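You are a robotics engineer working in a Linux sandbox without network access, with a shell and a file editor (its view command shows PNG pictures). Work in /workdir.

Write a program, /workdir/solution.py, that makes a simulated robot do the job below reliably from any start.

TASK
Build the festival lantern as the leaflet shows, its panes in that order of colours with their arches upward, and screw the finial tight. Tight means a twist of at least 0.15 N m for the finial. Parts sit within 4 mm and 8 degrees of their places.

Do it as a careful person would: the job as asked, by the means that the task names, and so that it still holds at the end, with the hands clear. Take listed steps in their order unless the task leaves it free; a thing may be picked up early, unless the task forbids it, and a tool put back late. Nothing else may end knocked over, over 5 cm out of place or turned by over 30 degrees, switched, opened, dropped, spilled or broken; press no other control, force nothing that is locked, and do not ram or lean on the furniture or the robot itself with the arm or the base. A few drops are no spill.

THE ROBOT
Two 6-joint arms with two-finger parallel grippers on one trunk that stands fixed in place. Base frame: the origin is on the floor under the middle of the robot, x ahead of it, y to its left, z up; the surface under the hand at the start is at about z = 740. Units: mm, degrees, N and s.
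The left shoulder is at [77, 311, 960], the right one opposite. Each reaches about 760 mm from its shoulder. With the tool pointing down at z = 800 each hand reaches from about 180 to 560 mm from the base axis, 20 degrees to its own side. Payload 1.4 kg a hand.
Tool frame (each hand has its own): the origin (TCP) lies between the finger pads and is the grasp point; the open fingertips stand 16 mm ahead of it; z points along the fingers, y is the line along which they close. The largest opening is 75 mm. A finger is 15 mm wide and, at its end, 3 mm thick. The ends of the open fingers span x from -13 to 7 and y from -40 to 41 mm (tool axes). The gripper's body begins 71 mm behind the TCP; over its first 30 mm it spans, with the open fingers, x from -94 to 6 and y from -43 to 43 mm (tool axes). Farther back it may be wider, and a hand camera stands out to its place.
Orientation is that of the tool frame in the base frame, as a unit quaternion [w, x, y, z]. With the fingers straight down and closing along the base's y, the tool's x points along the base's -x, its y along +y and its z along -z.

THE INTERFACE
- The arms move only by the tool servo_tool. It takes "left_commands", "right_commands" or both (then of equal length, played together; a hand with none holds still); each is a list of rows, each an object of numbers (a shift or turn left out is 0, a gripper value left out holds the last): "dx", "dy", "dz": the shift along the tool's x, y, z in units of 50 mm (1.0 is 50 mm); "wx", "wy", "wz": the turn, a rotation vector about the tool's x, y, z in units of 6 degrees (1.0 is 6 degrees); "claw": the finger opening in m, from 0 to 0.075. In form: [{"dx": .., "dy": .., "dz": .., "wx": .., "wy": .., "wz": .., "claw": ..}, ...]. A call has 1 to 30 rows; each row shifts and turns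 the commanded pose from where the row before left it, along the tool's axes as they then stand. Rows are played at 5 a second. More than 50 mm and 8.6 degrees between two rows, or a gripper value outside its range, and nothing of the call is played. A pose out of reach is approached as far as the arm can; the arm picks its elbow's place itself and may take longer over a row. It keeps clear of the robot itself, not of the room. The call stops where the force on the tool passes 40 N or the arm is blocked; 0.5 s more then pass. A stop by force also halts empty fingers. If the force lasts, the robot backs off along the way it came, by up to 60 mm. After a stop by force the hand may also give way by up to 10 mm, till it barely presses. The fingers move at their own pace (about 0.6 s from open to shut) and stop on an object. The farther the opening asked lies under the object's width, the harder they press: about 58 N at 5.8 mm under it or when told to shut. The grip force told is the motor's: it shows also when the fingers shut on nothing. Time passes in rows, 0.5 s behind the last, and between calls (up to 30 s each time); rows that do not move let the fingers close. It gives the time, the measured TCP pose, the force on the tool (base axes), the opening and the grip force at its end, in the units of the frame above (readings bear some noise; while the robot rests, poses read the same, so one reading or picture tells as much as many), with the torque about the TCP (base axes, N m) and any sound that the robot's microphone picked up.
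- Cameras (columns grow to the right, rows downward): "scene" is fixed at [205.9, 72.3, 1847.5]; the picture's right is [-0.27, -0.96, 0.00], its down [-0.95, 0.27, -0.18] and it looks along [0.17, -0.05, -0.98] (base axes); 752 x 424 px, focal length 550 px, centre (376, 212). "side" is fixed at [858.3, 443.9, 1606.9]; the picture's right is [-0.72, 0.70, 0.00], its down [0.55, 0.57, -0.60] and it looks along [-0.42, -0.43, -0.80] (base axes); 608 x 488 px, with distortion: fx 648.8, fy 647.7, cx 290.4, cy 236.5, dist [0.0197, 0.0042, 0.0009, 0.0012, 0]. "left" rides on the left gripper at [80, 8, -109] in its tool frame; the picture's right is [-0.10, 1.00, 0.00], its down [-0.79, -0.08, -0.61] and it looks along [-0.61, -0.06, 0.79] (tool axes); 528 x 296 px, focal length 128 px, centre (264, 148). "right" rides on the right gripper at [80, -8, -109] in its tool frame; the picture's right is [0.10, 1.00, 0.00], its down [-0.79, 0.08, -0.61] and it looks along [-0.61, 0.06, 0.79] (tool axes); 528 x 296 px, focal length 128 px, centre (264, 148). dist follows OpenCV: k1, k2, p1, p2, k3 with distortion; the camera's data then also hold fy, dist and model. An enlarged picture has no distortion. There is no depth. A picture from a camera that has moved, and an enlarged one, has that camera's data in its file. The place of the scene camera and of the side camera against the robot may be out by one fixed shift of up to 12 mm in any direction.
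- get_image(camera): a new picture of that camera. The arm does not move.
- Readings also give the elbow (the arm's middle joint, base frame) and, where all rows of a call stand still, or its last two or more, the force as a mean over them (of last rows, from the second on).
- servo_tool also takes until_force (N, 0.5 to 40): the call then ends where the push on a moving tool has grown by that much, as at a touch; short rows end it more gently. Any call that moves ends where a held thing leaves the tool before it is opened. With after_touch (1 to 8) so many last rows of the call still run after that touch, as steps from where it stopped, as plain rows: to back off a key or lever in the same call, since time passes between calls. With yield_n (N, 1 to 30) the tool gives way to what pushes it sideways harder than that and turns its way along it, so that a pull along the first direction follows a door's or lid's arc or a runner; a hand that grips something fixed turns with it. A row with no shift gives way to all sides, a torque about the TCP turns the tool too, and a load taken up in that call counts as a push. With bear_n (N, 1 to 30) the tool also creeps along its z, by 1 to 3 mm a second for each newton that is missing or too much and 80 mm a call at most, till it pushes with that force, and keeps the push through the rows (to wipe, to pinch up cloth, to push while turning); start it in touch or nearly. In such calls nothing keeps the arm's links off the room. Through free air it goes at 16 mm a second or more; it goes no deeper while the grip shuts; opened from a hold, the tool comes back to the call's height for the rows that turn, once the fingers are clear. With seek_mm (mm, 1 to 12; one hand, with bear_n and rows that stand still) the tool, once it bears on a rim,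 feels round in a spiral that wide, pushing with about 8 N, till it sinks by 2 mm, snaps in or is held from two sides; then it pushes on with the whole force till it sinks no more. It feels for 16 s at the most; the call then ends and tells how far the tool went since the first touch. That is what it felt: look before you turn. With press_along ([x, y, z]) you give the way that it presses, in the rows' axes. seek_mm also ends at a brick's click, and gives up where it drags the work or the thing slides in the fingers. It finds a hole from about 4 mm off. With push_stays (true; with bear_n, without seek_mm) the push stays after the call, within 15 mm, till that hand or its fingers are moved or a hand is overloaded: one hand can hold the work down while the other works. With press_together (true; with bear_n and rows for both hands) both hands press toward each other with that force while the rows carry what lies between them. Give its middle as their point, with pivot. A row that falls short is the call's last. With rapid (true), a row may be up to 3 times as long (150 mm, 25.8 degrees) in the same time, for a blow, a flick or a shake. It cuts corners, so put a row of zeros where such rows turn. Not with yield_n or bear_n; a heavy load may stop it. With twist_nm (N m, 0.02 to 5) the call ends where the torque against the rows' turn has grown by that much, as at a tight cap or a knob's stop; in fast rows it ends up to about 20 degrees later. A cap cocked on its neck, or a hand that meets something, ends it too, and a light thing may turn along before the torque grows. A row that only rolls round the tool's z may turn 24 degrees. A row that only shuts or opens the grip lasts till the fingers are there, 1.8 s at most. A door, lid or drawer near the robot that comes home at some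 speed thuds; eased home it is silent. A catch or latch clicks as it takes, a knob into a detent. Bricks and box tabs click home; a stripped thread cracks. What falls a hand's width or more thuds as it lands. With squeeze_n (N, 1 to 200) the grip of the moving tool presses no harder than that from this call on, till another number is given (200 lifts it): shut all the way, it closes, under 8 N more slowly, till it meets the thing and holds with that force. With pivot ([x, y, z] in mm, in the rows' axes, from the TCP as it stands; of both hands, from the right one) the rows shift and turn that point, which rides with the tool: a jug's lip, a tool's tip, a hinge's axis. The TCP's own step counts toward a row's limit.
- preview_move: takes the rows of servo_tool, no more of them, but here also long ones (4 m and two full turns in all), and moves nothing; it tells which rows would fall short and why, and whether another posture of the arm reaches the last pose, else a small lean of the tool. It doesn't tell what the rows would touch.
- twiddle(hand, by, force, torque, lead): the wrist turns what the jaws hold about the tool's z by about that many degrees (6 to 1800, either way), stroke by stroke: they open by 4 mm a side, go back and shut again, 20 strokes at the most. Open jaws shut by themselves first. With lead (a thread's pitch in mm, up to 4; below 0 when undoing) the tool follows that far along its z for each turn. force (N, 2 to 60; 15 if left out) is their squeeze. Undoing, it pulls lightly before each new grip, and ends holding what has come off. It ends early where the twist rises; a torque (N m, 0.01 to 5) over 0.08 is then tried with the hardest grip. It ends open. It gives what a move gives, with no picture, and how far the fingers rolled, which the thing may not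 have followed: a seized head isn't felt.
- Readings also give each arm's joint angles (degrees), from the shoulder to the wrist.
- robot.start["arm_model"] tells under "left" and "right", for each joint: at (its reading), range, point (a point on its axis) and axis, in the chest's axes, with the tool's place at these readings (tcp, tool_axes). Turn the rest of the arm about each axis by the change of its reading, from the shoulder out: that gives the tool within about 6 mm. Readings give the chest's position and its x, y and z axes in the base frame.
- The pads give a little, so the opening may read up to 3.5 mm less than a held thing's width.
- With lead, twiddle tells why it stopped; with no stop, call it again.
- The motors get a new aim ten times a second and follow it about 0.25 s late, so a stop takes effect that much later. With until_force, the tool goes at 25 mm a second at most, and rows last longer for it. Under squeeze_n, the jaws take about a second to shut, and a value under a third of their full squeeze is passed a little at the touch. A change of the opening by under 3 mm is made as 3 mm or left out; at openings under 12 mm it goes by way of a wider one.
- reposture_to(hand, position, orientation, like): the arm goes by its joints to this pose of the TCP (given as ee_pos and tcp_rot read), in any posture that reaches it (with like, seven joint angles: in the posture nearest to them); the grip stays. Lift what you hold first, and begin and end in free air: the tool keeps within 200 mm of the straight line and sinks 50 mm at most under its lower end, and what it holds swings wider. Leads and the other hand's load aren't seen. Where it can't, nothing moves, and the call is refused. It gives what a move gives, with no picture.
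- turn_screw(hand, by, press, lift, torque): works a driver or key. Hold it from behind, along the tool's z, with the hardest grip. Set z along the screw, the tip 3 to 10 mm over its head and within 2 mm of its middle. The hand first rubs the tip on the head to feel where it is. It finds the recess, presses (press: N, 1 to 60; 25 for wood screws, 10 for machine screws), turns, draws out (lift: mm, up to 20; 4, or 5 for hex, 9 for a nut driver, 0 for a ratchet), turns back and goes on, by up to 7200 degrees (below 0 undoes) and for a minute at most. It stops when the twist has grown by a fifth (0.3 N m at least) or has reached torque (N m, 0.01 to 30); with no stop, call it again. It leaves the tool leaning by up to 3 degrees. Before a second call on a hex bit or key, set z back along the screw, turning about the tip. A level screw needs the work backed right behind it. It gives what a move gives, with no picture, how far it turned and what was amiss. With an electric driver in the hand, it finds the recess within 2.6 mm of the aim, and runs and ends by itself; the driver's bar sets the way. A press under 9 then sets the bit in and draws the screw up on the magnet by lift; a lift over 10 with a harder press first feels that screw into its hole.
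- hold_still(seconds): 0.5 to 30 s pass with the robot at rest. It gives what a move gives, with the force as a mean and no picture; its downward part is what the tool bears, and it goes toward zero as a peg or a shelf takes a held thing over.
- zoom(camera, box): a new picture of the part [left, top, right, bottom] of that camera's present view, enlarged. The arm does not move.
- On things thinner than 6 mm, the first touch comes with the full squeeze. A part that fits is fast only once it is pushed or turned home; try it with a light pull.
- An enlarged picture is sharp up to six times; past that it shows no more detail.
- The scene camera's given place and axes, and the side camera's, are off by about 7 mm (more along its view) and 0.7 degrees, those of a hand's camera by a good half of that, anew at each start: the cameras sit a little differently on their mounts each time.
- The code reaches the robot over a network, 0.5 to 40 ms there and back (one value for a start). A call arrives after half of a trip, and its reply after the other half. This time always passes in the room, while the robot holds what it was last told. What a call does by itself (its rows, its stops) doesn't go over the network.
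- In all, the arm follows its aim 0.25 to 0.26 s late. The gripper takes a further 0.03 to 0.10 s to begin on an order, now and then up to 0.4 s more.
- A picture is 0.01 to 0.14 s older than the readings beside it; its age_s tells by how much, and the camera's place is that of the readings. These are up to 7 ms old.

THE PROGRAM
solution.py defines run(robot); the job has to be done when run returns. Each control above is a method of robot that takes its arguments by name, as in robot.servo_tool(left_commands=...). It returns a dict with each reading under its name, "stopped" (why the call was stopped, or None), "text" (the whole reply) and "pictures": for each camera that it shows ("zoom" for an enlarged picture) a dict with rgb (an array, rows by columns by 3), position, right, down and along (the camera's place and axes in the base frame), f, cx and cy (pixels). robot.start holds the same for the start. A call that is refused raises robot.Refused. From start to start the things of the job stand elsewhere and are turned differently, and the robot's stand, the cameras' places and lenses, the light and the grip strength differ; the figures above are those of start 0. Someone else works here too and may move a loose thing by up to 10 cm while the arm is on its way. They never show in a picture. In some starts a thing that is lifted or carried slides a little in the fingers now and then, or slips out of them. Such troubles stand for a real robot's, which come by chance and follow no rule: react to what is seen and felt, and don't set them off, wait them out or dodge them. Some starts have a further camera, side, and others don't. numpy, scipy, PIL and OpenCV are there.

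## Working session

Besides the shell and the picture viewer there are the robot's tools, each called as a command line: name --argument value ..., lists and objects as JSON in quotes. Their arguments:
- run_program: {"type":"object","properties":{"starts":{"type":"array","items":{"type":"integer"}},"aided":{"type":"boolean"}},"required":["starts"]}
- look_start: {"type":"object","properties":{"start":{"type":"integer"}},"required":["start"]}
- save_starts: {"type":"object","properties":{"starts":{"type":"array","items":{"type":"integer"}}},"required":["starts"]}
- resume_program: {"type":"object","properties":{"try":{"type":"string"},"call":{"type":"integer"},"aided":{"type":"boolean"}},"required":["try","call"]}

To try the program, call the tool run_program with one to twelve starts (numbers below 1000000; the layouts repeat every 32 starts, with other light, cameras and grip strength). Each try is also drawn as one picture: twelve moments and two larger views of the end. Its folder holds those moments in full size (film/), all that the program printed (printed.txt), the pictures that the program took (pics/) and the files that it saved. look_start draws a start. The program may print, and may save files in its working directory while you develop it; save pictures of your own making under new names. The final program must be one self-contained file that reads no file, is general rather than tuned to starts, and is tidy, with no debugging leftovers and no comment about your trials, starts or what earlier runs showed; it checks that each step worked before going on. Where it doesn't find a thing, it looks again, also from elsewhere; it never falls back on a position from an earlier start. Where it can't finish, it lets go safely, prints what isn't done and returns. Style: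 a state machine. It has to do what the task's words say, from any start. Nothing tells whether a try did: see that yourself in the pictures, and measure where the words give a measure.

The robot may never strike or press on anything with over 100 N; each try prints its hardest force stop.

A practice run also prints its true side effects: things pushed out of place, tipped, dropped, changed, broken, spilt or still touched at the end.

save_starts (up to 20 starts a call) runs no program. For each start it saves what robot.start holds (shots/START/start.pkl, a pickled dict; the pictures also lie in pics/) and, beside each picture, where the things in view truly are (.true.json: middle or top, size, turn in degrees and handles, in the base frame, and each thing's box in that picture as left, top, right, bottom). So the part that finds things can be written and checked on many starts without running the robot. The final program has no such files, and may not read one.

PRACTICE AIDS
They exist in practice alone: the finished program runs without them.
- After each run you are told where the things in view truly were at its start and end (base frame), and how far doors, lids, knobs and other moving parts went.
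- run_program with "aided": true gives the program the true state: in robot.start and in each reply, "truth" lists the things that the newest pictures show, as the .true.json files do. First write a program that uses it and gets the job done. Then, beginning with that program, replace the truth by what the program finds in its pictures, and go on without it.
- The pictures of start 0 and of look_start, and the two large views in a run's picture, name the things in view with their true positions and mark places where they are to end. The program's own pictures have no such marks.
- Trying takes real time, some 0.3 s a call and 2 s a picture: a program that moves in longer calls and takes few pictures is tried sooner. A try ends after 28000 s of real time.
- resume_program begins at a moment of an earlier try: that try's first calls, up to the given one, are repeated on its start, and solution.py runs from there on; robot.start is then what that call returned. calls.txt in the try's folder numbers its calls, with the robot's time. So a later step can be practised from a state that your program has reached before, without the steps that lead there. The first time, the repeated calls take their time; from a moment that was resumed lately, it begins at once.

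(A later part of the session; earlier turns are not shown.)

```bash
cd /workdir && cat src/h_arm.py
```

```text
# ---------------------------------------------------------------------------- cameras and arms

class Setback(Exception):
    """A step has not worked out."""


class Eye:
    """One of the robot's cameras."""

    def __init__(self, robot, name):
        picture = robot.start['pictures'][name]
        axes = squared(np.c_[picture['right'], picture['down'], picture['along']])
        self.robot, self.name, self.body = robot, name, Body(name, T=pose(picture['position'], axes))
        self.balances = []
        self.wide = self.view(picture)

    def view(self, picture, wide=True):
        balance = mat_colour(picture['rgb']) if wide else None
        if balance is not None:
            self.balances.append(balance)
        return View(picture, self.body, np.median(self.balances, 0) if self.balances else USUAL_MAT)

    def look(self):
        self.wide = self.view(self.robot.get_image(camera=self.name)['pictures'][self.name])
        return self.wide

    def zoom(self, point, radius):
        """An enlarged view of what lies within a radius of a point."""
        size = self.wide.size
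        far = max(carry(inverse(self.body.world), point)[2], 30.0)
        half = size * np.clip(radius * self.wide.f / far / size[1], 1 / 12, 0.49)
        middle = np.clip(self.wide.project(point) + 0.5, half, size - half)
        reply = self.robot.zoom(camera=self.name, box=[float(each) for each in np.r_[middle - half, middle + half]])
        return self.view(reply['pictures']['zoom'], wide=False)


class Arm:
    """An arm: where its hand truly is, and how to send it somewhere.

    The readings miss some faults: offsets of the joints, their sag under weight, play in the wrist, and the
    true places of the arm's foot and of its fingers. Each look through the hand's camera tells more about them.
    """

    FAULTS = np.r_[0.4, 0.45, 0.1, 2.2, 1.5, 1.6, 0.05, 0.05, 0.35, 0.9, 0.35, 0.05,
                   16, 12, 16, 0.4, 1.0, 0.7, 0.5, 0.5, 0.5, 0.2, 0.2, 0.2]
    DRIFT = np.r_[0.05, 0.03, 0.03, 0.08, 0.08, 0.08, np.zeros(6), 0.25, 0.25, 0.25, np.zeros(9)]
    PLAY = 11   # the fault that is the first joint's play
    FRICTION = np.r_[0.03, 0.12, 0.06, 0.10, 0.10, 0.10]     # how far each motor trails its aim
    SOFTNESS = np.r_[0.17, 0.17, 0.12, 4.2, 4.2, 6.0]        # and how much farther for each N m
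    ROW = ('dx', 'dy', 'dz', 'wx', 'wy', 'wz')

    def __init__(self, robot, side):
        start = robot.start
        self.robot, self.side, self.outward = robot, side, 1 if side == 'left' else -1
        chest = pose(start['chest position'], squared(np.transpose(start['chest axes'])))
        self.linkage = Linkage(start['arm_model'][side], chest)
        self.tool, self.load, self.ready = Body('hand', T=self.reading_in(start)), None, False
        self.eye = Eye(robot, side)
        self.eye.body.attach(self.tool)
        self.eye.body.solids = CAMERA_SOLIDS
        self.board, self.faults, self.spread = np.eye(4), np.zeros(len(self.FAULTS)), np.diag(self.FAULTS ** 2)
        self.faults[self.PLAY] = 0.12
        self.sense, self.sag = np.zeros(6), np.zeros(6)     # which way each joint last went; how far it rests off its aim
        self.push, self.rub = 0.0, 4.0      # how hard the fingers are to press downward; the force that friction feigns
        self.note(start)
        self.aim = self.read

    def find_fingertips(self):
        """Finds where the hand's camera sits, from the fingertips in its picture. Tells whether they show well."""
        camera, tips = self.eye.body, Body('fingertips', self.tool.solids[2::3], parent=self.tool)
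        scene = [self.tool, Body('backdrop', [Hull(box((-900, -900, 100), (900, 900, 110)), 'backdrop')], parent=self.tool)]
        self.eye.look()
        view, given = self.eye.zoom(carry(self.tool.T, [-10, 0, 0]), 42), camera.T
        match = Match([view], scene, {camera: [3.5, 3.5, 3.5, 0.35, 0.35, 0.35]}, [36, 24, 16, 10, 6, 4], [tips], 3.0)
        self.ready = match.support()[1] > 0.6
        if not self.ready:
            camera.T = given
        return self.ready

    # where the hand is

    def reading_in(self, reply):
        return pose(reply[self.side + '_ee_pos'], Rotation.from_quat(np.roll(reply[self.side + '_tcp_rot'], -1)).as_matrix())

    def note(self, reply):
        self.read, self.stopped = self.reading_in(reply), reply.get('stopped')
        if f'{self.side} hand out of reach' in reply.get('text', ''):
            self.stopped = self.stopped or 'out of reach'
        self.gap = reply[self.side + '_finger_gap']
        self.force, self.torque = np.array(reply[self.side + '_ft_force']), np.array(reply[self.side + '_torque'])
        self.tool.solids = hand_solids(round(self.gap))
        self.locate()

    def locate(self):
        root = pose(self.linkage.root)
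        self.foot = inverse(self.board) @ root @ from_step(self.faults[12:18]) @ inverse(root)
        self.fingers = from_step(self.faults[18:])
        self.joints = self.linkage.solve(self.read, clip=True)
        self.joints = self.joints + self.give(self.joints) @ self.faults[:12]
        self.tool.T = self.pose_at(self.joints)

    def levers(self, joints):
        """The levers on each joint of weights at the upper arm, the forearm, the wrist, the gripper and the pads."""
        T, points, axes = self.linkage.chain(joints)
        middles = np.r_[(points[1:3] + points[2:4]) / 2, points[4:5], carry(T, [[-44, 0, -100], PADS[:3, 3]])]
        levers = (np.cross(UP, middles - points[:, None]) * axes[:, None]).sum(-1)
        return levers * (np.arange(6)[:, None] <= [1, 2, 3, 5, 5])

    def give(self, joints):
        """How far the joints stand from their readings for one unit of each of their faults."""
        load = self.levers(joints) @ [1.0, 1.0, 0.6, 0.9, -self.push / 9.81] / 100
        return np.c_[np.eye(6), np.diag(load)[:, 1:5], np.diag(np.tanh(10 * load))[:, 3], -np.diag(self.sense)[:, 0]]

    def lead(self, joints, push):
        """How far the motors' aims must lie beyond these joint angles for the fingers to press downward so hard."""
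        return self.SOFTNESS * self.levers(joints)[:, -1] * push / 1000

    def twist_about(self, point):
        """The torque on the hand about the upright through a point."""
        return self.torque[2] + np.cross(self.tool.T[:3, 3] - point, self.force)[2] / 1000

    def pose_at(self, joints):
        return self.foot @ self.linkage.chain(joints)[0] @ self.fingers

    def joints_for(self, T):
        return self.linkage.solve(inverse(self.foot) @ T @ inverse(self.fingers))

    def margin(self, joints):
        return self.linkage.margin(joints - self.faults[:6])

    def bones(self, joints):
        """The tool's pose at these joint angles, and points along the middle of the forearm and the wrist."""
        T, points, _ = self.linkage.chain(joints)
        T = self.foot @ T @ self.fingers
        elbow, wrist, hinge = carry(self.foot, points[2:5])
        crossing = carry(T, self.linkage.crossing)
        return T, np.r_[np.linspace(elbow, wrist, 8)[3:], np.linspace(wrist, crossing, 3)[1:],
                        np.linspace(crossing, crossing + 75 * unit(hinge - crossing), 3)[1:]]

    def distance(self, way, other):
        """How near to the other arm this one comes along a way, from middle to middle."""
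        def points(arm, joints):
            T, links = arm.bones(joints)
            return np.r_[links, carry(T, [(0, 0, 0), (-70, 0, -80), (-20, 0, -80), (-45, 0, -160), (80, 0, -120)])]

        theirs = points(other, other.joints)
        return min(np.linalg.norm(points(self, joints)[:, None] - theirs, axis=2).min() for joints in way)

    def reading_for(self, joints):
        """What the joints read when they stand at these angles."""
        nearly = joints - self.give(joints) @ self.faults[:12]
        return joints - self.give(nearly) @ self.faults[:12]

    def effects(self):
        """How the hand's pose, in its own frame, depends on the faults."""
        T, points, axes = self.linkage.chain(self.joints)
        points, axes = np.r_[points, [self.linkage.root] * 3], np.r_[axes, np.eye(3)]
        turns = np.c_[np.radians(np.cross(axes, T[:3, 3] - points)) @ T[:3, :3], axes @ T[:3, :3]].T
        return np.c_[turns[:, :6] @ self.give(self.joints), np.r_[T[:3, :3].T, np.zeros((3, 3))], turns[:, 6:], np.eye(6)]

    def doubt(self, wobble=1.0):
        """The covariance of the hand's pose before a look."""
        self.spread = self.spread + np.diag((wobble * self.DRIFT) ** 2)
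        return self.effects() @ self.spread @ self.effects().T

    def learn(self, seen, doubt):
        """Takes in the pose of the hand that a look has shown, and its covariance."""
        effects = self.effects()
        before = effects @ self.spread @ effects.T
        gain = self.spread @ effects.T @ np.linalg.inv(before)
        for _ in range(2):
            self.locate()
            self.faults = self.faults + gain @ to_step(inverse(self.tool.T) @ seen)
        self.spread = self.spread - gain @ (before - doubt) @ gain.T
        self.locate()

    # moving it

    def play(self, readings, claw=None, **options):
        """Aims the tool at one pose after another, a row each if it is near. Tells whether all rows were played."""
        aims = [self.aim]
        for goal in readings:
            start, (far, angle) = aims[-1], apart(aims[-1], goal)
            count = math.ceil(max(far / 48, angle / 8.3, 0.1))
            aims += [between(start, goal, (k + 1) / count) for k in range(count)]
        steps = [to_step(inverse(a) @ b) / [50, 50, 50, 6, 6, 6] for a, b in zip(aims, aims[1:])]
        rows = [dict(zip(self.ROW, map(float, step))) for step in steps]
        if claw is not None:
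            rows[max(len(rows) - 6, 0)]['claw'] = float(np.clip(claw, 0, 75)) / 1000
        for first in range(0, len(rows), 30):
            self.note(self.robot.servo_tool(**{self.side + '_commands': rows[first:first + 30]}, **options))
            if self.stopped:
                self.aim, self.push = self.read, 0.0
                return False
            self.aim = aims[min(first + 30, len(rows))]
        return True

    def aims_for(self, way, push):
        """The aims that take the joints along a way, with a lead for their friction, their play and the push."""
        aims = []
        for before, joints, self.push in zip([self.joints] + way, way, np.linspace(self.push, push, len(way) + 1)[1:]):
            self.sense = np.clip(self.sense + (joints - before) / 0.08, -1, 1)
            lead = self.sense * self.FRICTION + self.sag + self.lead(joints, self.push)
            aims.append(self.linkage.chain(self.reading_for(joints) + lead)[0])
        return aims

    def follow(self, way, claw=None, free=True, push=0.0):
        """Moves by these joint angles, ending with this push; free tells that nothing is touched on the way."""
        start, aims = self.aim, self.aims_for(way, push)
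        self.play(aims + aims[-1:] * (3 if push else 1), claw)
        trouble = self.stopped
        if norm(self.force) > (12 + 2 * self.rub if free else push + 25) or 'force' in (trouble or ''):
            trouble = trouble or 'it has touched something'
            reached = int(np.argmin([apart(aim, self.read)[0] for aim in aims]))
            self.play(([start] + aims)[reached::-1][:5] + [([start] + aims)[max(reached - 4, 0)]])
        if trouble:
            raise Setback(f'the {self.side} arm was stopped: {trouble}')
        if free:
            trail = self.linkage.solve(self.aim, True) - self.linkage.solve(self.read, True)
            self.sag = np.clip(0.4 * self.sag + 0.6 * (trail - self.sense * self.FRICTION), -1, 1)
            self.rub += 0.2 * (norm(self.force) - self.rub)

    def line(self, start, end, pace):
        """Joint angles along the straight line between two poses."""
        far, angle = apart(start, end)
        count = math.ceil(max(far, 4.5 * angle, 0.01) / pace)
        way = self.joints_for(np.array([between(start, end, (k + 1) / count) for k in range(count)]))
        if self.margin(way).min() < min(0, self.margin(self.joints) - 2):
            raise Setback(f'the {self.side} arm cannot reach there')
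        return list(way)

    def glide(self, T, pace=8.0, free=True, push=0.0):
        self.follow(self.line(self.tool.T, T, pace), free=free, push=push)

    def grips(self, width):
        return max(0.8, width - 4.5) < self.gap < width + 1.2

    def open(self, gap):
        self.push = 0.0
        self.play([self.aim] * 3, gap)

    def shut(self, squeeze):
        self.play([self.aim] * 6, 0, squeeze_n=squeeze)
```

```bash
cd /workdir && cat src/j_plan.py
```

```text
# ---------------------------------------------------------------------------- planning

DOWN = np.diag([-1.0, 1.0, -1.0])   # fingers down, the camera toward the robot


@dataclasses.dataclass(frozen=True, eq=False)
class Grip:
    """A way to hold a part."""
    T: np.ndarray           # the tool's pose in the part's frame
    width: float
    cost: float
    squeeze: float = 30.0
    spare: float = 16.0     # how much wider than the part the fingers open to take it
    scrape: bool = False    # whether the fingertips have to touch the ground


def pinch(point, tilt, pad, spin=0):
    """The tool's pose that puts a place (x, z) of the pads on a point. A positive tilt lowers the camera's side."""
    rotation = turn([0, 0, spin]) @ DOWN @ turn([0, -tilt, 0])
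    return pose(point - rotation @ [pad[0], 0, pad[1]], rotation)


@functools.cache
def grips_for(name):
    def fan(point, reach, width, tilts=range(-140, 141, 10), spin=0, cost=0.0, **more):
        point = point * UP if np.isscalar(point) else np.array(point)
        return [Grip(pinch(point, tilt, (0.8, reach), spin), width, cost + min(abs(tilt) / 45, 2) ** 2, **more)
                for tilt in tilts]

    if name in PANE_COLOURS:
        faces = [grip for aside, tilts in ((0, range(-30, 31, 10)), (8, range(25, 46, 5)), (14, range(40, 56, 5)))
                 for grip in fan((0, aside, 79), 12, 4, tilts, 90, aside / 8, spare=14.0)]
        flat = [Grip(pinch((1.3 * side, 0, height), side * tilt, (6.7 if side * (tilt - 90) > 0 else -5.0, 16)), 47,
                     8 + abs(tilt - 90) / 20 + abs(height - 70) / 15, squeeze=25.0, spare=12.0, scrape=True)
                for side in (1, -1) for tilt in (45, 56, 62, 70, 80, 90, 105, 120, 135) for height in (70, 45, 20)]
        sides = [grip for height, tilts in ((76, range(-135, 136, 15)), (45, (-120, -90, -60, 60, 90, 120)), (15, (-120, -90, 90, 120)))
                 for grip in fan(height, 10, 47, tilts, cost=(76 - height) / 15, squeeze=25.0, spare=12.0)]
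        return faces + sides + flat
    return {
        'holder': fan(11, 12, 46, spare=18.0),
        'candle': fan(22, 10, 38, spare=18.0),
        'pillar': fan(74, 6, 14.4) + [grip for height, width, cost in ((76, 14.4, 3), (56, 14.4, 4), (34, 14.4, 6), (20, 14.4, 10),
                                                                       (97, 7.8, 16), (5, 9, 18))
                                      for grip in fan(height, 13.5, width, range(-140, 141, 14), cost=cost)],
        'ring': [grip for spin in (90, 270) for grip in fan((58.4, 0, 7.5), 13.5, 25.2, range(-45, 46, 5), spin, squeeze=45.0)],
        'dome': fan(63, 12, 17.6, range(-60, 61, 5), squeeze=45.0),
        'bead': fan(8.5, 12.5, 25.2, range(-140, 141, 5)),
        'finial': fan(9, 12.5, 25.5, range(-140, 141, 5), squeeze=40.0),
    }[name]


@functools.cache
def likenesses(name):
    """The turns about its own axis that leave a part looking the same."""
    return np.array([spun(angle) for angle in range(0, 360, 180 if name in PANE_COLOURS else 60 if name == 'ring' else 10)])


class Spot(Body):
    """Where a part rests or is to rest.

    mouth is how far it goes into what takes it, and play how far it can lie off the middle there.
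    Each way lists shifts by which it can come and go. swivels tells that closing fingers can turn it to suit them.
    """

    def __init__(self, T, mouth=0.0, play=0.3, parent=None, ways=None, swivels=False):
        super().__init__('spot', (), T, parent)
        self.mouth, self.play, self.slot, self.swivels = mouth, play, ways is not None, swivels
        self.ways = ways or [[(mouth + 3) * UP, (mouth + 20) * UP]]

    def manners(self, grip, held):
        """The manners to take or leave a part here in a grip: (its offset while held, the fingers' opening, a cost)."""
        opening = grip.width + grip.spare
        if self.slot and self.parent:   # a hand that leans inward reaches a farther slot
            leans = (0, 6, 10, 14, 18) if grip.width < 10 else ()
            return [(pose(rotation=turn([0, -lean, 0])), opening, lean / 2 + 5 * (lean > 0)) for lean in leans]
        manners = [(np.eye(4), opening, 0)]
        if not self.mouth:
            manners += [(pose(height * self.world[2, :3]), grip.width + 8, 8 + 2 * height) for height in (0, 2, 5)[:1 + 2 * held]]
        pad = pose(carry(grip.T, PADS[:3, 3]), self.world[:3, :3].T)
        for skew in (-46, -23, 23, 46) if self.swivels else ():
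            span = (grip.width + 22 * abs(math.sin(math.radians(skew)))) / math.cos(math.radians(skew))
            manners.append((pad @ spun(skew) @ inverse(pad), span + 10, 6 + abs(skew) / 4))
        return manners

    def nearest(self, part):
        """The pose in which a part sits here that is nearest to the one it has."""
        return min(self.world @ likenesses(part.name), key=lambda T: apart(T, part.world)[1])

    def holds(self, part):
        """Whether a part sits here."""
        return (self.mouth > 0 and norm(part.world[:3, 3] - self.world[:3, 3]) < 3.5 + self.play
                and angle_between(part.world[:3, 2], self.world[:3, 2]) < 4)


@dataclasses.dataclass(frozen=True, eq=False)
class Stance:
    """How a hand holds a part at a spot."""
    arm: Arm
    grip: Grip
    spot: Spot
    offset: np.ndarray      # the part's pose in the spot's frame
    opening: float          # how wide the fingers open there
    way: list               # the shifts by which it comes and goes
    home: np.ndarray        # the last shift of the hand, which stands a leaning pane upright
    back: np.ndarray        # the shift by which the open hand comes and goes
    cost: float

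    @property
    def seat(self):
        return self.spot.world @ self.offset

    @property
    def tool(self):
        return self.seat @ self.grip.T


def free_stands(room, part):
    """The stands that would take a part."""
    stands = PILLAR_STANDS if part.name == 'pillar' else PANE_STANDS if part.name in PANE_COLOURS else []
    others = np.concatenate([carry(other.world, other.skin) for other in room.parts if other is not part])
    return [Spot(T, 12) for T in stands if np.linalg.norm(others - T[:3, 3] - 12 * UP, axis=1).min() > 6 + part.half_width]


class Planner:
    """Finds hands, grips and stances for one part, among the other things as they stand."""

    def __init__(self, room, arms, part, lenient=False):
        """A lenient planner uses up the reserve that a strict one leaves for how things truly turn out."""
        self.room, self.arms, self.part = room, arms, part
        self.least_margin, self.least_room = (1.5, -0.7) if lenient else (3.5, 0.5)
        self.obstacles = room.obstacles(part)

    def reachable(self, arm, grip, spot):
        """The stances that the ground and the joints allow, with the cost of their postures; the cheapest first."""
        found = []
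        for (offset, opening, extra), way in itertools.product(spot.manners(grip, arm.load is self.part), spot.ways):
            offsets = offset @ likenesses(self.part.name)
            corners = carry_each(spot.world @ offsets @ grip.T, hand_corners(opening))
            offsets = offsets[(corners[..., 2] - ground(corners)).min(1) > self.least_room - 0.2]
            if not len(offsets):
                continue
            tools = spot.world @ offsets @ grip.T
            home = carry(grip.T, PADS[:3, 3])[2] * (spot.world - spot.world @ offset)[:3, 2] * spot.slot
            shifts = [home, home] + way + [8 * UP] * bool(home.any())
            poses, backs = np.repeat(tools[None], len(shifts), 0), 32 * unit(UP - tools[:, :3, 2])
            poses[..., :3, 3] += np.array(shifts)[:, None]
            poses[1, :, :3, 3] += backs
            joints = arm.joints_for(poses)
            margin = arm.margin(joints).min(0)
            cost = extra + 30 / np.maximum(margin, 1) + ((joints[0, :, 4] - 90) / 45) ** 2 + (joints[0, :, 5] / 90) ** 2
            for T in self.room.mishaps:
                cost += 7 * ((np.abs(tools[:, :3, 3] - T[:3, 3]).max(1) < 45) & ((tools[:, :3, :3] * T[:3, :3]).sum((1, 2)) > 2.93))
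            found += [(Stance(arm, grip, spot, offsets[i], opening, way, home, backs[i], cost[i]), joints[:, i])
                      for i in np.flatnonzero(margin > self.least_margin)]
        return sorted(found, key=lambda each: each[0].cost)

    def crowding(self, stance, joints):
        """The cost of how near to other things a stance brings the hand."""
        shut, wide = round(stance.grip.width), round(stance.opening)
        checks = [(joints[0], wide), (joints[0], shut), (joints[1], wide)] + [(posture, shut) for posture in joints[2:]]
        least = Room.FAR
        for posture, gap in checks:
            below, around = self.room.clearance(stance.arm, posture, [Bulk.of_hand(gap)], self.obstacles)
            least = min(least, around)
            if min(below + 0.2, least) < self.least_room:
                return np.inf
        return 60 / (least + 1.5) - 60 / (Room.FAR + 1.5)

    def stance(self, arm, grip, spot, limit=np.inf):
        """The cheapest stance of a hand with a grip at a spot; None if there is none under the limit."""
        best = None
        for stance, joints in self.reachable(arm, grip, spot)[:14]:
            if stance.cost >= limit:
                break
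            cost = stance.cost + self.crowding(stance, joints)
            if cost < limit:
                best, limit = dataclasses.replace(stance, cost=cost), cost
        return best

    def holds(self, spot):
        """The best stance at a spot for each hand and grip that has one."""
        stances = [self.stance(arm, grip, spot) for arm in self.arms for grip in grips_for(self.part.name)]
        return sorted(filter(None, stances), key=lambda stance: stance.cost + stance.grip.cost)

    def takes(self, spot):
        """The holds in which the part can be taken from a spot."""
        return [hold for hold in self.holds(spot) if not (hold.grip.scrape and spot.mouth)]

    def link(self, holds, spot, limit=np.inf):
        """The cheapest way to have the part at a spot in one of these holds, as (cost, hold, stance at the spot)."""
        best = (limit, None, None)
        for hold in holds:
            cost = hold.cost + hold.grip.cost
            other = self.stance(hold.arm, hold.grip, spot, best[0] - cost)
            if other:
                best = (cost + other.cost, hold, other)
        return best

    def unhandiness(self, places):
        """How far places on the table are from where both hands work best."""
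        return np.abs(places[..., 1]) / 6 + np.abs(places[..., :2] @ self.arms[0].board[0, :2] + self.arms[0].board[0, 3] - 390)

    def rests(self, as_it_lies=False):
        """Free spots where the part can be set down, the handiest first: level, or else tilted as it lies now."""
        part, stands = self.part, free_stands(self.room, self.part)
        obstacles, places = KDTree(self.obstacles[:, :2]), np.mgrid[-170:110:20, -560:400:20].reshape(2, -1).T
        around = places[:, None] + part.radius * np.array([(-1, -1), (-1, 1), (1, -1), (1, 1)])
        free, chosen = obstacles.query(places)[0] - part.radius, []
        even = (np.ptp(ground(around), axis=1) == 0) & (free > 12 - 0.5 * part.radius)
        for place in places[even][np.argsort((self.unhandiness(places) - 2 * np.minimum(free, 60))[even])]:
            if len(chosen) < 6 and all(norm(place - other) > 60 for other in chosen):
                chosen.append(place)
        rotations = [] if stands else [UPRIGHT]
        if part.world[2, 2] < 0.5 and part.name not in ('ring', 'dome'):
            on_edge = part.name in PANE_COLOURS and abs(part.world[2, 0]) < 0.85
            sides = [LYING, LYING @ turn([0, 0, 90])] if on_edge else [LYING]
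            rotations += [turn([0, 0, angle]) @ side for side in sides for angle in range(0, 360, 30)]
        if as_it_lies:
            stands, rotations = [], [turn([0, 0, angle]) @ part.world[:3, :3] for angle in range(0, 360, 30)]
        poses = [part.resting(place, rotation) for place in chosen for rotation in rotations]
        return stands + [Spot(T) for T in poses if obstacles.query(carry(T, part.skin[::3])[:, :2])[0].min() > 12]

    def transfer(self, takes, goal, direct=True):
        """The next move that brings the part to its goal, at once or by way of a rest: (cost, take, put)."""
        best = self.link(takes, goal) if direct else (np.inf, None, None)
        source = self.part.world
        puts = self.holds(goal) if takes and best[0] > DETOUR else []
        for rest in self.rests() if puts else []:
            if apart(rest.T, source)[0] > 25 or angle_between(rest.T[:3, 2], source[:3, 2]) > 15:
                more, onward, _ = self.link(puts, rest, best[0] - DETOUR / 2 - takes[0].cost)
                cost, take, put = self.link(takes, rest, best[0] - DETOUR / 2 - more) if onward else (0, None, None)
                if take and cost + more + DETOUR / 2 < best[0]:
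                    best = (cost + more + DETOUR / 2, take, put)
        return best

    def next_move(self, takes, goal, direct=True):
        """As transfer; where that finds no way, a move toward a stand, or at least to a handier rest."""
        best = self.transfer(takes, goal, direct)
        if takes and not best[1] and self.part.world[2, 2] < 0.9:
            for stand in free_stands(self.room, self.part)[:3]:
                cost, take, put = self.transfer(takes, stand)
                best = min(best, (cost + 2 * DETOUR, take, put), key=lambda move: move[0])
        for as_it_lies in (False, True):
            for rest in self.rests(as_it_lies) if takes and not best[1] else []:
                cost, take, put = self.link(takes, rest, best[0] - 4 * DETOUR)
                if take and apart(rest.T, self.part.world)[0] > 40:
                    best = (cost + 4 * DETOUR, take, put)
        return best

    def nudges(self):
        """Pushes that shut fingers can give the resting part: (arm, the tool's pose at the start, its shift, the outcome)."""
        part, obstacles, bulks = self.part, KDTree(self.obstacles), [Bulk.of_hand(0)]
        skin = carry(part.world, part.skin)
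        leeway = min(3.0, obstacles.query(skin[::3])[0].min()) - 1
        for arm in self.arms * 1200:
            along = polar(1, heading(part.world[:3, 2]) + 90 * RANDOM.integers(4) + RANDOM.uniform(-25, 25))
            aside = (skin - part.centre) @ np.cross(UP, along)
            band = skin[np.abs(aside - 0.75 * RANDOM.choice(aside)) < 4]
            contact, length = band[(band @ along).argmin()], RANDOM.uniform(20, 75)
            tips = contact + np.outer(np.linspace(-14, length - 6, 5), along)
            tips[:, 2] = ground(tips).max() + 0.5
            azimuth = heading(contact - carry(arm.foot, arm.linkage.root)) + RANDOM.uniform(-60, 60)
            rotation = turn([0, 0, azimuth]) @ DOWN @ turn([0, -RANDOM.uniform(0, 60), 0]) @ turn([0, 0, RANDOM.normal(0, 45)])
            lowest = (hand_corners(0)[:4] @ rotation[2]).min()
            tools = poses_of(tips - (rotation @ [0.8, 0, 16]) * [1, 1, 0] - lowest * UP, rotation)
            joints = arm.joints_for(np.r_[[shifted(tools[0], 32 * unit(UP - rotation[:, 2]))], tools])
            if arm.margin(joints).min() < 4 or contact[2] < tips[0, 2] - 1:
                continue
            poses = pushed(part, contact, length * along)
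            if heights(part, poses).min() < -1.5 or obstacles.query(carry_each(poses, part.skin[::3]))[0].min() < leeway:
                continue
            around = [np.r_[self.obstacles, skin]] * 2 + [self.obstacles] * 4
            rooms = (self.room.clearance(arm, posture, bulks, points) for posture, points in zip(joints, around))
            if all(below > 0 and beside > 2 for below, beside in rooms):
                yield arm, tools[0], tips[-1] - tips[0], part.resting(carry(poses[-1], part.middle), poses[-1, :3, :3])

    def best_nudge(self):
        """The push after which the part is easiest to take, or None."""
        def merit(nudge):
            spot, place = Spot(nudge[-1]), carry(nudge[-1], self.part.middle)
            off_mat = np.maximum(np.r_[MAT_LOW - place[:2], place[:2] - MAT_HIGH] + 30, 0).max()
            free = np.linalg.norm(self.obstacles[:, :2] - place[:2], axis=1).min()
            return 40 * math.sqrt(len(self.holds(spot))) + min(free, 80) - self.unhandiness(place) / 3 - 2 * off_mat

        return max(itertools.islice(self.nudges(), 30), key=merit, default=None)


def pushed(part, contact, shift):
    """The poses through which a resting part slides when a point of it is pushed by a level shift."""
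    poses, spread_of_weight = [part.world], 0.55 * part.radius
    for k in range(8):
        centre = carry(poses[-1], part.middle)
        lever = np.cross(UP, contact + shift * k / 8 - centre) / spread_of_weight
        step = np.linalg.solve(np.eye(3) + np.outer(lever, lever), shift / 8)
        poses.append(spun(math.degrees(lever @ step / spread_of_weight), centre + step) @ pose(-centre) @ poses[-1])
    return np.array(poses[1:])


DETOUR = 32.0       # from this cost on, a rest on the way is considered
ELBOW_ROOM = 140.0  # how far the two arms keep apart, from middle to middle
STROKE_OPENING = 42 # how wide the fingers are when they swing back round the finial


def hand_corners(opening):
    """The corners of a hand that meet the ground first, in the tool's frame."""
    corners = (6.7, opening / 2 + 2.7, 16), (-5, opening / 2 + 2.7, 16), (-98, opening / 2 + 27, -50), (108, 25, -102), (108, 25, -140)
    return np.array([(x, side * y, z) for x, y, z in corners for side in (1, -1)])


def raised(arm, joints, height):
    """The joint angles that put the hand so much higher, leaning outward no more than its reach asks; or None."""
    T = shifted(arm.pose_at(joints), height * UP)
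    axis = unit(np.cross(T[:3, 3] - carry(arm.foot, arm.linkage.root), UP))
    options = arm.joints_for(np.array([pose(T[:3, 3], turn(axis * lean) @ T[:3, :3]) for lean in range(0, 70, 2)]))
    enough = np.flatnonzero(arm.margin(options) >= min(5.0, arm.margin(joints)))
    return options[enough[0]] if len(enough) else None


def divided(arm, a, b, pace):
    """Joint angles from a to b, so close that the hand moves no more than pace from one to the next."""
    poses = [arm.pose_at(joints) for joints in np.linspace(a, b, 7)]
    fastest = max(max(far, 4.2 * angle) for far, angle in map(apart, poses, poses[1:]))
    return list(np.linspace(a, b, math.ceil(6 * fastest / pace + 1e-6) + 1)[1:])


def route(room, arm, goal, gap):
    """A free way for an arm to these joint angles: up, across and down, as a list of joint angles for each row."""
    bulks = [Bulk.of_hand(round(gap))] + ([Bulk.of_load(arm.load)] if arm.load else [])
    obstacles = room.obstacles()

    def clearance(joints):
        return min(room.clearance(arm, joints, bulks, obstacles))

    def ladder(foot):
        rungs = [(foot, clearance(foot))]
        for height in range(20, 260, 20):
            rung = raised(arm, foot, height)
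            if rung is None or np.abs(rung - rungs[-1][0]).max() > 30 or clearance(rung) < min(rungs[0][1] - 1.5, 1.0):
                break
            rungs.append((rung, clearance(rung)))
        return rungs

    up, down = ladder(arm.joints), ladder(goal)
    for need in (15, 8, 3):
        for i, j in sorted(itertools.product(range(len(up)), range(len(down))), key=sum):
            if min(up[i][1], down[j][1]) < need:
                continue
            across = divided(arm, up[i][0], down[j][0], 10.0)
            if all(clearance(across[k]) >= need for k in np.argsort(np.arange(len(across)) * 0.618 % 1)):
                legs = [(a[0], b[0], min(a[1], b[1])) for rungs in (up[:i + 1], down[j::-1]) for a, b in zip(rungs, rungs[1:])]
                way = [divided(arm, a, b, np.clip(1.5 * room_left, 7, 22)) for a, b, room_left in legs]
                way.insert(i, [up[i][0]] + divided(arm, up[i][0], down[j][0], 1.5 * need + 5) + [down[j][0]])
                return sum(way, [])
    raise Setback(f'no free way for the {arm.side} arm')


def lookout(room, arm, worker):
    """Joint angles from which an arm's camera sees the lantern, clear of the arm that works there; or None."""
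    home = heading(carry(arm.foot, arm.linkage.root))
    bulks, obstacles = [Bulk.of_hand(75)], room.obstacles()
    for far, aside, tilt in itertools.product((320, 370, 430), (15, 0, 30, 45, 60), (25, 15, 35)):
        azimuth = home - aside * arm.outward
        rotation = turn([0, 0, azimuth + 180]) @ DOWN @ turn([0, -tilt, 0])
        joints = arm.joints_for(pose(polar(far, azimuth, 260) - rotation @ arm.eye.body.T[:3, 3], rotation))
        if (arm.margin(joints) > 5 and arm.distance([joints], worker) > ELBOW_ROOM + 30
                and min(room.clearance(arm, joints, bulks, obstacles)) > 20):
            return joints
    return None


def viewpoints(room, arm, part):
    """Joint angles for up to two looks at a resting part, from sides that differ."""
    target, scene = part.centre, room.scene(part)
    marks = target + np.array([polar(0.6 * part.radius, angle) for angle in range(0, 360, 45)] + [np.zeros(3)])
    home = heading(carry(arm.foot, arm.linkage.root) - target)
    options = []
    for aside, (rise, tilt), far in itertools.product(range(-75, 76, 25), ((70, 5), (55, 15), (55, 30), (42, 30), (42, 45)),
                                                      (0, 60, 140)):
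        direction = polar(math.cos(math.radians(rise)), home + aside, math.sin(math.radians(rise)))
        eye = target + (160 + part.radius + far) * direction
        rotation = turn([0, 0, home + aside + 180]) @ DOWN @ turn([0, -tilt, 0])
        joints = arm.joints_for(pose(eye - rotation @ arm.eye.body.T[:3, 3], rotation))
        if arm.margin(joints) > 6:
            clear = cast(scene, eye, unit(marks - eye))[0] > np.linalg.norm(marks - eye, axis=1) - 22
            options.append((clear.mean() - far / 400 - abs(abs(aside) - 35) / 300 - abs(rise - 50) / 300 + 0.15 * RANDOM.random(), direction, joints))
    bulks, obstacles, chosen = [Bulk.of_hand(75)], room.obstacles(), []
    for _, direction, joints in sorted(options, key=lambda option: -option[0]):
        if (len(chosen) < 2 and all(angle_between(direction, other) > 28 for other, _ in chosen)
                and min(room.clearance(arm, joints, bulks, obstacles)) > 20):
            chosen.append((direction, joints))
    return [joints for _, joints in chosen]


def swing_range(room, arm, centre, hold, push):
    """How far a hand can swing to either side about the upright through a point, where it has this hold and push."""
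    bulks, obstacles, ends = [Bulk.of_hand(STROKE_OPENING)], room.obstacles(), []
    for sense in (-1, 1):
        ends.append(0)
        for angle in range(0, 67, 6):
            joints = arm.joints_for(spun(sense * angle, centre) @ hold)
            if (arm.margin(joints) < 6 or arm.margin(joints + arm.lead(joints, push)) < 4
                    or min(room.clearance(arm, joints, bulks, obstacles)) < 2):
                break
            ends[-1] = sense * angle
    return ends


def best_strokes(room, arms, centre, push):
    """The hand and the hold that can turn the finial farthest in one stroke, and the two ends of that stroke."""
    options = []
    for arm, tilt in itertools.product(arms, (50, 45, 55, 40, 60, 65)):
        outward = heading(centre - carry(arm.foot, arm.linkage.root))
        hold = spun(outward) @ pinch(10 * UP, tilt, (0.8, 12.5))
        low, high = swing_range(room, arm, centre, hold, push)
        options.append((min(high - low, 120) - abs(tilt - 50) - 3 * arms.index(arm), arm, hold, low, high))
    return max(options, key=lambda option: option[0])[1:]
```

```bash
cd /workdir && sed -n 1,400p src/k_job.py
```

```text
# ---------------------------------------------------------------------------- the job

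class State(enum.Enum):
    (SURVEY, CHOOSE, EXAMINE, PLAN, FETCH, CARRY, FIT, RELEASE, CHECK, THREAD, TUG, REACH, REGRIP, RUN_DOWN, TIGHTEN,
     RECOVER, SEARCH, NUDGE, FINISH, GIVE_UP, END) = range(21)


@dataclasses.dataclass(eq=False)
class Step:
    """What the leaflet asks for at one spot, and the part that sits there."""
    name: str
    spot: Spot
    part: Part = None
    delays: int = 0     # how often it has been left for later

    @property
    def turn(self):
        """Sorts the steps as the leaflet does, and among pillars or panes puts those last that have been left."""
        kind = 'pane' if self.name in PANE_COLOURS else self.name
        return ('holder', 'candle', 'pillar', 'pane', 'ring', 'dome', 'bead', 'finial').index(kind), self.delays


def leaflet(room, shoulder):
    """The steps in the leaflet's order. Among pillars and among panes, those farthest from a shoulder come first."""
    def far_first(steps):
        return sorted(steps, key=lambda step: -norm(step.spot.T[:2, 3] - shoulder[:2]))

    base, kit = room.base, {part.name: part for part in room.parts}
    pillars = [Step('pillar', Spot(pose(polar(SOCKET_RADIUS, angle, FLOOR_Z)), 12, 0.2, base)) for angle in range(30, 360, 60)]
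    panes = [Step(PANE_COLOURS[angle // 60 % 3], Spot(spun(angle, polar(SLOT_RADIUS, angle, FLOOR_Z)), 12, 0.4, base,
                                                      [[15 * UP, polar(aside, angle, 19)] for aside in (18, -18)]))
             for angle in range(0, 360, 60)]
    return [Step('holder', Spot(pose(FLOOR_Z * UP), 4.4, 0.5, base)),
            Step('candle', Spot(pose(8 * UP), 8, 0.5, kit['holder'])),
            *far_first(pillars), *far_first(panes),
            Step('ring', Spot(pose(106 * UP), 16, 1.5, base)),
            Step('dome', Spot(pose(5 * UP), 7, 1.2, kit['ring'])),
            Step('bead', Spot(pose(68 * UP), 22, 0.4, kit['dome'])),
            Step('finial', Spot(pose(88.6 * UP), 0, 0.3, kit['dome']))]


class Job:
    LOOSE = ('dome', 'ring', 'candle', 'holder', 'bead', 'finial')
    PATIENCE = 14   # how many setbacks one step may have
    SEATED = 82.5   # the finial's height on the dome when it is down on the bead
    TIGHT = 0.24    # N m: what the leaflet asks for, and a share for the joints' friction
    LIGHT_PUSH, FIRM_PUSH = 6.0, 22.0   # N: they keep the dome from turning along with the finial
    LOOSE_HOLD = 3.0    # N: in this squeeze a pane can swing upright between the pads
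    SEEMING_LEAN = 0.007    # how far an upright pillar seems to lean toward the camera right over it
    SEAT_PUSH = 3.5     # N: it keeps a pillar down in its socket while the fingers let go

    def __init__(self, robot):
        self.robot = robot
        self.arms = [Arm(robot, side) for side in ('left', 'right')]
        self.overhead = Eye(robot, 'scene')
        self.room = self.steps = self.step = self.part = None
        self.arm = self.witness = None          # the arm that works, and the other one if it looks on
        self.take = self.put = self.asides = None
        self.doubtful, self.blanks = [], []     # parts that have to be looked for, and places where one was not found
        self.setbacks = self.misfits = self.progress = 0
        self.hold = self.ends = None            # how the hand holds the finial, and how far it can swing round it
        self.angle, self.trim, self.heights, self.dragged = 0.0, np.zeros(3), [], False

    def run(self, state=State.SURVEY):
        last_resort = {State.GIVE_UP: State.FINISH, State.FINISH: State.END}
        while state is not State.END:
            if self.setbacks > self.PATIENCE and state not in last_resort:
                state = State.GIVE_UP
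            try:
                state = getattr(self, state.name.lower())()
            except (Setback, self.robot.Refused, ArithmeticError, ValueError) as setback:
                print(f'Setback: {setback}')
                self.setbacks += 1
                state = last_resort.get(state, State.RECOVER)

    # looking

    def scene(self, *without):
        return self.room.scene(*without) + [body for arm in self.arms for body in (arm.tool, arm.eye.body)]

    def onlookers(self, arm, point):
        """The arms whose cameras have a near view of a point: this one, and the other if it watches the lantern."""
        return [arm] + [self.witness] * (self.witness not in (None, arm) and norm(point[:2]) < 130)

    def observe(self, arm, focus, radius, parts=None, coarse=False, wobble=1.0):
        """Looks through the hands' cameras, and corrects the poses of the hands and of some parts."""
        parts, base = parts or {}, self.room.base
        doubt, scene, onlookers = arm.doubt(wobble), self.scene(), self.onlookers(arm, focus)
        marks = self.room.fixtures + [part for part in self.room.parts if part.steady and part not in parts]
        views = [arm.eye.look()] + [each.eye.zoom(focus, radius) for each in onlookers]
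        pixels = math.sqrt(np.trace(doubt[:3, :3])) + 3 * math.sqrt(np.trace(doubt[3:, 3:]))
        Match(views[:1], scene, {arm.tool: doubt}, [each for each in (24, 16, 10, 6) if each < 3 * pixels] + [4], marks)
        if coarse:
            Match(views[1:], scene, parts, [20, 14, 9], list(parts), 4.0)
        match = Match(views[:1], scene, {base: [1, 1, 0.01, 0.01, 0.01, 1]}, [4], [base])
        if match.support()[1] < 0.6 and sum(len(edges.index) for edges in match.edges) > 10:
            blame(views[0], scene, marks, {base: [15, 15, 0.01, 0.01, 0.01, 8], arm.tool: [5, 5, 5, 1, 1, 1]})
        free = {arm.tool: doubt, base: [0.5, 0.5, 0.01, 0.01, 0.01, 0.3], **parts}
        free.update({each.tool: [0.2, 0.2, 0.2, 0.04, 0.04, 0.04] for each in onlookers[1:]})
        match = Match(views, scene, free, [7, 5, 4], marks + list(parts))
        arm.learn(arm.tool.T, match.doubt(arm.tool))
        return views, match

    def calibrate(self, arm):
        """Finds where a hand's camera sits, from the fingertips, and gets a first idea of the arm's faults."""
        for place, tilt, swing in (((370, 200, 960), 25, 0), ((400, 130, 930), 35, 25), ((380, 200, 920), 15, -20)):
            self.travel(arm, self.posture(arm, place, tilt, swing), 50)
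            if arm.ready or arm.find_fingertips():
                self.observe(arm, np.zeros(3), 110)
        if not arm.ready:
            raise Setback(f'the {arm.side} camera does not show the fingers')

    def sight(self, part, shift):
        """Looks at a resting part that may be off by so much."""
        if part.steady:
            doubt = part.doubt((0.25, 0.25, 0.1), 0.6, about=np.zeros(3))
        elif part.perched:
            doubt = part.doubt((shift, shift, 0.4), 0.6, 1.5)
        else:
            doubt = part.doubt((shift, shift, 0.25), 0.15, 2 * shift)
        views, match = self.observe(self.arm, part.centre, part.radius + 22 + 3 * shift, {part: doubt}, shift >= 3)
        others = self.scene(part)
        if belied(part, views[1], others) if part.steady else not borne_out(part, match, views[1:], others):
            raise Setback(f'the {part.name} is not where it was')

    def watch(self, wobble=1.0):
        """Looks at the part in the hand, and at what it goes onto. Gives its shift from its seat."""
        arm, part, bearer, before = self.arm, self.part, self.put.spot.parent, self.part.T
        onlookers, near = self.onlookers(arm, part.centre), norm(part.world[:3, 3] - self.put.seat[:3, 3]) < 60
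        parts = {part: part.doubt_in_hand(1.2 * len(onlookers))}
        while isinstance(bearer, Part) and near:
            parts[bearer] = bearer.doubt((0.7, 0.7, 0.1), 0.1)
            bearer = bearer.parent
        _, match = self.observe(arm, part.world[:3, 3], max(40, 0.8 * part.radius + 15), parts, wobble=wobble)
        if not arm.grips(self.put.grip.width):
            raise Setback(f'the {part.name} has left the fingers')
        faint = part.name == 'bead' or (self.put.grip.width < 10 and len(onlookers) == 1)   # white on white, or edge on
        if not faint and (match.support(part)[1] < 0.6 or part.slide_from(before) > 2):
            views = [each.eye.zoom(part.centre, part.radius + 25) for each in onlookers]
            if not find_in_hand(views, part, self.scene(part), before):
                part.T = before
                if near and (self.put.spot.mouth or self.put.spot.parent):
                    self.misfits += 1
                    raise Setback(f'the {part.name} is not to be seen in the hand')
            if part.slide_from(before) > 7:
                raise Setback(f'the {part.name} has slid in the fingers')
        return part.world[:3, 3] - self.put.seat[:3, 3]

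    def lift(self):
        """How high the highest point of the held part's foot is over its seat."""
        height = self.watch(2)[2]
        return height + self.part.half_width * norm(np.cross(self.part.world[:3, 2], self.put.seat[:3, 2]))

    def take_stock(self, view):
        """Notes the parts that a view does not show where they ought to be, as far as a hand can still get at them."""
        roofed = any(step.part for step in self.steps if step.name == 'ring')
        for part in self.room.parts:
            covered = (roofed and part.parent) or any(other.parent is part for other in self.room.parts)
            if not covered and part not in self.doubtful + [self.part] and belied(part, view, self.scene(part)):
                self.doubtful.append(part)

    def overview(self):
        """Enlarged pictures of the table from above, with the arms out of the way."""
        for arm in self.arms:
            self.park(arm)
        self.overhead.look()
        middles = (-40, 230), (-40, -60), (-40, -350), (190, -350), (190, 150), (-40, -560)
        return [self.overhead.zoom((x, y, 20), 215) for x, y in middles]

    def vantages(self):
        """Further sets of pictures of the table, from the hands' cameras in one place after another."""
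        for arm, place in itertools.product(self.arms[::-1], ((430, 130, 1020), (450, 400, 1000), (300, 150, 1020))):
            self.employ(arm)
            self.travel(arm, self.posture(arm, place, 15), 75)
            self.observe(arm, np.zeros(3), 110, wobble=3)
            x, y, _ = arm.eye.body.world[:3, 3]
            yield [arm.eye.zoom((x + ahead, y + aside, 0), 130) for ahead in (20, 220) for aside in (-110, 110)]

    def locate(self, part, overview):
        """Searches the whole table for a part."""
        ruled_out = [a for a, b in itertools.combinations(self.blanks, 2) if norm(a - b) < 15]
        for views in itertools.chain([overview], self.vantages()):
            if find_part(views, part, self.scene(part), ruled_out):
                return
        self.blanks = []
        self.setbacks += 4
        raise Setback(f'the {part.name} is not to be seen')

    # moving

    def posture(self, arm, place, tilt, swing=0):
        """The joint angles for a place in the robot's frame (on the arm's own side), with the hand tilted outward."""
        place = np.multiply(place, [1, arm.outward, 1])
        rotation = turn([0, 0, heading(place - arm.linkage.root) - swing * arm.outward]) @ DOWN @ turn([0, -tilt, 0])
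        return arm.linkage.solve(pose(place, rotation)) + arm.faults[:6]

    def partner(self, arm):
        return self.arms[arm is self.arms[0]]

    def travel(self, arm, joints, gap=None):
        way = route(self.room, arm, joints, arm.gap if gap is None else max(gap, arm.gap))
        if arm is self.arm and self.witness and arm.distance(way, self.witness) < ELBOW_ROOM:
            self.park(self.witness)
        arm.follow(way, gap)

    def park(self, arm):
        joints = self.posture(arm, (190, 500, 1000), 0)
        if arm is self.witness:
            self.witness = None
        if np.abs(joints - arm.joints).max() > 6:
            self.travel(arm, joints)

    def employ(self, arm):
        """Makes an arm the one that works."""
        for each in self.arms:
            if not each.ready:
                self.park(self.partner(each))
                self.calibrate(each)
        if arm is not self.arm:
            self.park(self.partner(arm))
            self.arm, self.witness = arm, None

    def post_witness(self):
        """Brings the other hand's camera to where it sees the work from the side."""
        other = self.partner(self.arm)
        joints = None if self.witness else lookout(self.room, other, self.arm)
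        if joints is not None:
            self.travel(other, joints, 75)
            for wobble in (3, 1):
                self.observe(other, np.zeros(3), 110, wobble=wobble)
            self.witness = other

    def bring(self, shift, free=True, push=0.0):
        """Moves the held part to a shift from its seat. The hand turns only where that is worth it."""
        arm, goal = self.arm, shifted(self.put.seat, shift)
        if not free or apart(goal, self.part.world)[1] < 0.8:
            arm.glide(shifted(arm.tool.T, (goal - self.part.world)[:3, 3]), 4, free, push)
        else:
            arm.glide(goal @ inverse(self.part.T), 4, free, push)

    def steer(self, shift, within):
        """Brings the held part to a shift from its seat, and corrects it by sight."""
        off = np.zeros(3)
        for k in range(7):
            self.bring(shift + 0.3 * off * (k > 1))
            off = self.watch(2) - shift
            if norm(off[:2]) < within and abs(off[2]) < 2:
                break

    def restance(self, stance, spot, grip=None):
        stance = Planner(self.room, self.arms, self.part, True).stance(stance.arm, grip or stance.grip, spot)
        if not stance:
            raise Setback(f'the hand has no room for the {self.part.name}')
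        return stance

    def source(self, part):
        """The spot that a part is taken from."""
        spot = self.step.spot
        if norm(part.world[:3, 3] - spot.world[:3, 3]) < spot.mouth + 5:
            return Spot(part.world, spot.mouth, ways=spot.ways if spot.slot else None)
        standing = part.name in PANE_COLOURS + ('pillar',) and part.world[2, 2] > 0.9
        return Spot(part.world, 12 * standing, swivels=part.name == 'pillar' and abs(part.world[2, 2]) < 0.5)

    def holding(self):
        """The grip as it truly is."""
        return dataclasses.replace(self.put.grip, T=inverse(self.part.T))

    def book(self, spot):
        """Notes that the part sits at a spot."""
        part = self.part
        part.T = spot.nearest(part)
        doubt = part.doubt((spot.play, spot.play, 0.1), 2 if part.name in PANE_COLOURS else 0.15, 1, np.zeros(3))
        views, _ = self.observe(self.arm, part.centre, part.radius + 20, {part: doubt})
        part.steady, part.known, part.perched = True, True, False
        part.attach(spot.parent)
        for step in self.steps:
            if step.spot is spot:
                step.part = part
        self.take_stock(views[0])

    def unbook(self, part):
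        """Notes that it is no longer sure where a part is."""
        part.attach(None)
        part.steady = part.known = False
        for step in self.steps:
            if step.part is part:
                step.part = None

    def open_spots(self, part):
        """The spots in the lantern and the stands that would take a part."""
        return [step.spot for step in self.steps if step.name == part.name and not step.part] + free_stands(self.room, part)

    # the states

    def survey(self):
        eye, seen = self.overhead, self.overhead.body.T
        eye.body.T = inverse(find_board(eye.look(), 749)) @ seen
        self.settle_board(seen)
        views = self.overview()
        Match([eye.wide], self.room.scene(), {eye.body: [25, 25, 25, 1.5, 1.5, 1.5]}, [14, 8, 5])
        Match(views, self.room.scene(), {eye.body: [10, 10, 10, 0.6, 0.6, 0.6]}, [6, 4])
        self.settle_board(seen)
        for T in PANE_STANDS:
            panes = [Part(colour, T, True) for colour in PANE_COLOURS]
            self.room.parts.append(max(panes, key=lambda pane: evidence(views[:1], pane, self.room.fixtures)[0]))
        loose = [Part(name) for name in self.LOOSE]
        for part in loose:
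            if find_part(views, part, self.scene()):
                self.room.parts.append(part)
        for part in loose:
            if part not in self.room.parts:
                self.locate(part, [])
                self.room.parts.append(part)
        self.steps = leaflet(self.room, carry(self.arms[0].foot, self.arms[0].linkage.root))
        return State.CHOOSE

    def settle_board(self, seen):
        board = seen @ inverse(self.overhead.body.T)
        board = spun(heading(board[:3, 0]), board[:3, 3])
        self.room = Room(board, find_leaflet(self.overhead.wide))
        self.room.parts = [Part('pillar', T, True) for T in PILLAR_STANDS]
        for arm in self.arms:
            arm.board = board
            arm.locate()

    def choose(self):
        if self.doubtful:
            self.part = self.doubtful.pop(0)
            return State.EXAMINE
        done = sum(step.part is not None for step in self.steps)
        if done > self.progress:
            self.progress, self.setbacks = done, max(0, self.setbacks - 5)
        step = min((step for step in self.steps if step.part is None), key=lambda step: step.turn, default=None)
        if step is not self.step:
            self.step, self.part, self.take, self.misfits = step, None, None, 0
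            self.asides, self.room.mishaps = itertools.cycle((0, 0, 1.2, -1.2, 2.2, -2.2)), []
        return State.PLAN if step else State.FINISH

    def examine(self):
        """Works out from two sides how the part lies."""
        part, views = self.part, []
        self.unbook(part)
        place = part.centre
        arms = sorted(self.arms, key=lambda arm: norm(carry(arm.foot, arm.linkage.root) - place) - 70 * (arm is self.arm))
        arm, posts = max(((arm, viewpoints(self.room, arm, part)) for arm in arms), key=lambda pair: len(pair[1]))
        self.employ(arm)
        for joints in sorted(posts, key=lambda joints: np.abs(joints - arm.joints).max()):
            self.travel(arm, joints)
            wide, near, *_ = self.observe(arm, place, part.radius + 32, wobble=2)[0]
            self.take_stock(wide)
            views.append(near.kept())
        spots = [spot for spot in self.open_spots(part) if norm(carry(spot.world, part.middle) - place) < 45]
        if not (views and find_near(views, part, self.room.scene(part), [spot.world for spot in spots])):
            self.blanks.append(place)
            self.setbacks += 1
            return State.SEARCH
        part.known, self.blanks = True, []
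        for spot in spots:
            if spot.holds(part):
                self.book(spot)
        if part.name == self.step.name == 'finial' and norm((part.world - self.step.spot.world)[:3, 3] * [2, 2, 1]) < 9:
            part.attach(self.step.spot.parent)
            return State.REACH
        return State.CHOOSE

    def plan(self):
        goal = self.step.spot
        if self.arm and self.arm.load:
            held = dataclasses.replace(self.put, grip=self.holding(), cost=0.0)
            _, _, put = Planner(self.room, self.arms, self.part, True).next_move([held], goal, self.misfits < 2)
            if not put:
                raise Setback(f'the {self.part.name} cannot be put anywhere as it is held')
            self.put = put
            return State.CARRY
        used = [step.part for step in self.steps]
        parts = sorted((part for part in self.room.parts if part.name == self.step.name and part not in used),
                       key=lambda part: part.known + part.steady * (1000 + part.T[0, 3] + 0.1 * part.T[1, 3]))
        if not parts[0].known:
            self.part = parts[0]
            return State.EXAMINE
        best = (np.inf, None, None)
        for k, part in enumerate(part for part in parts if part.known):
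            if best[1] and (k > 1 or not self.part.steady):
                break
            for part.T in part.guises():
                planner = Planner(self.room, self.arms, part)
                move = planner.next_move(planner.takes(self.source(part)), goal)
                if move[0] < best[0] - 1:
                    best, self.part, guise = move, part, part.T
        if best[0] > 3 * DETOUR:
            self.step.delays += 1
            if self.step.delays == 1:
                return State.CHOOSE
        if not best[1]:
            self.part = parts[0]
            return State.NUDGE
        _, self.take, self.put = best
        self.part.T, self.misfits = guise, 0
```

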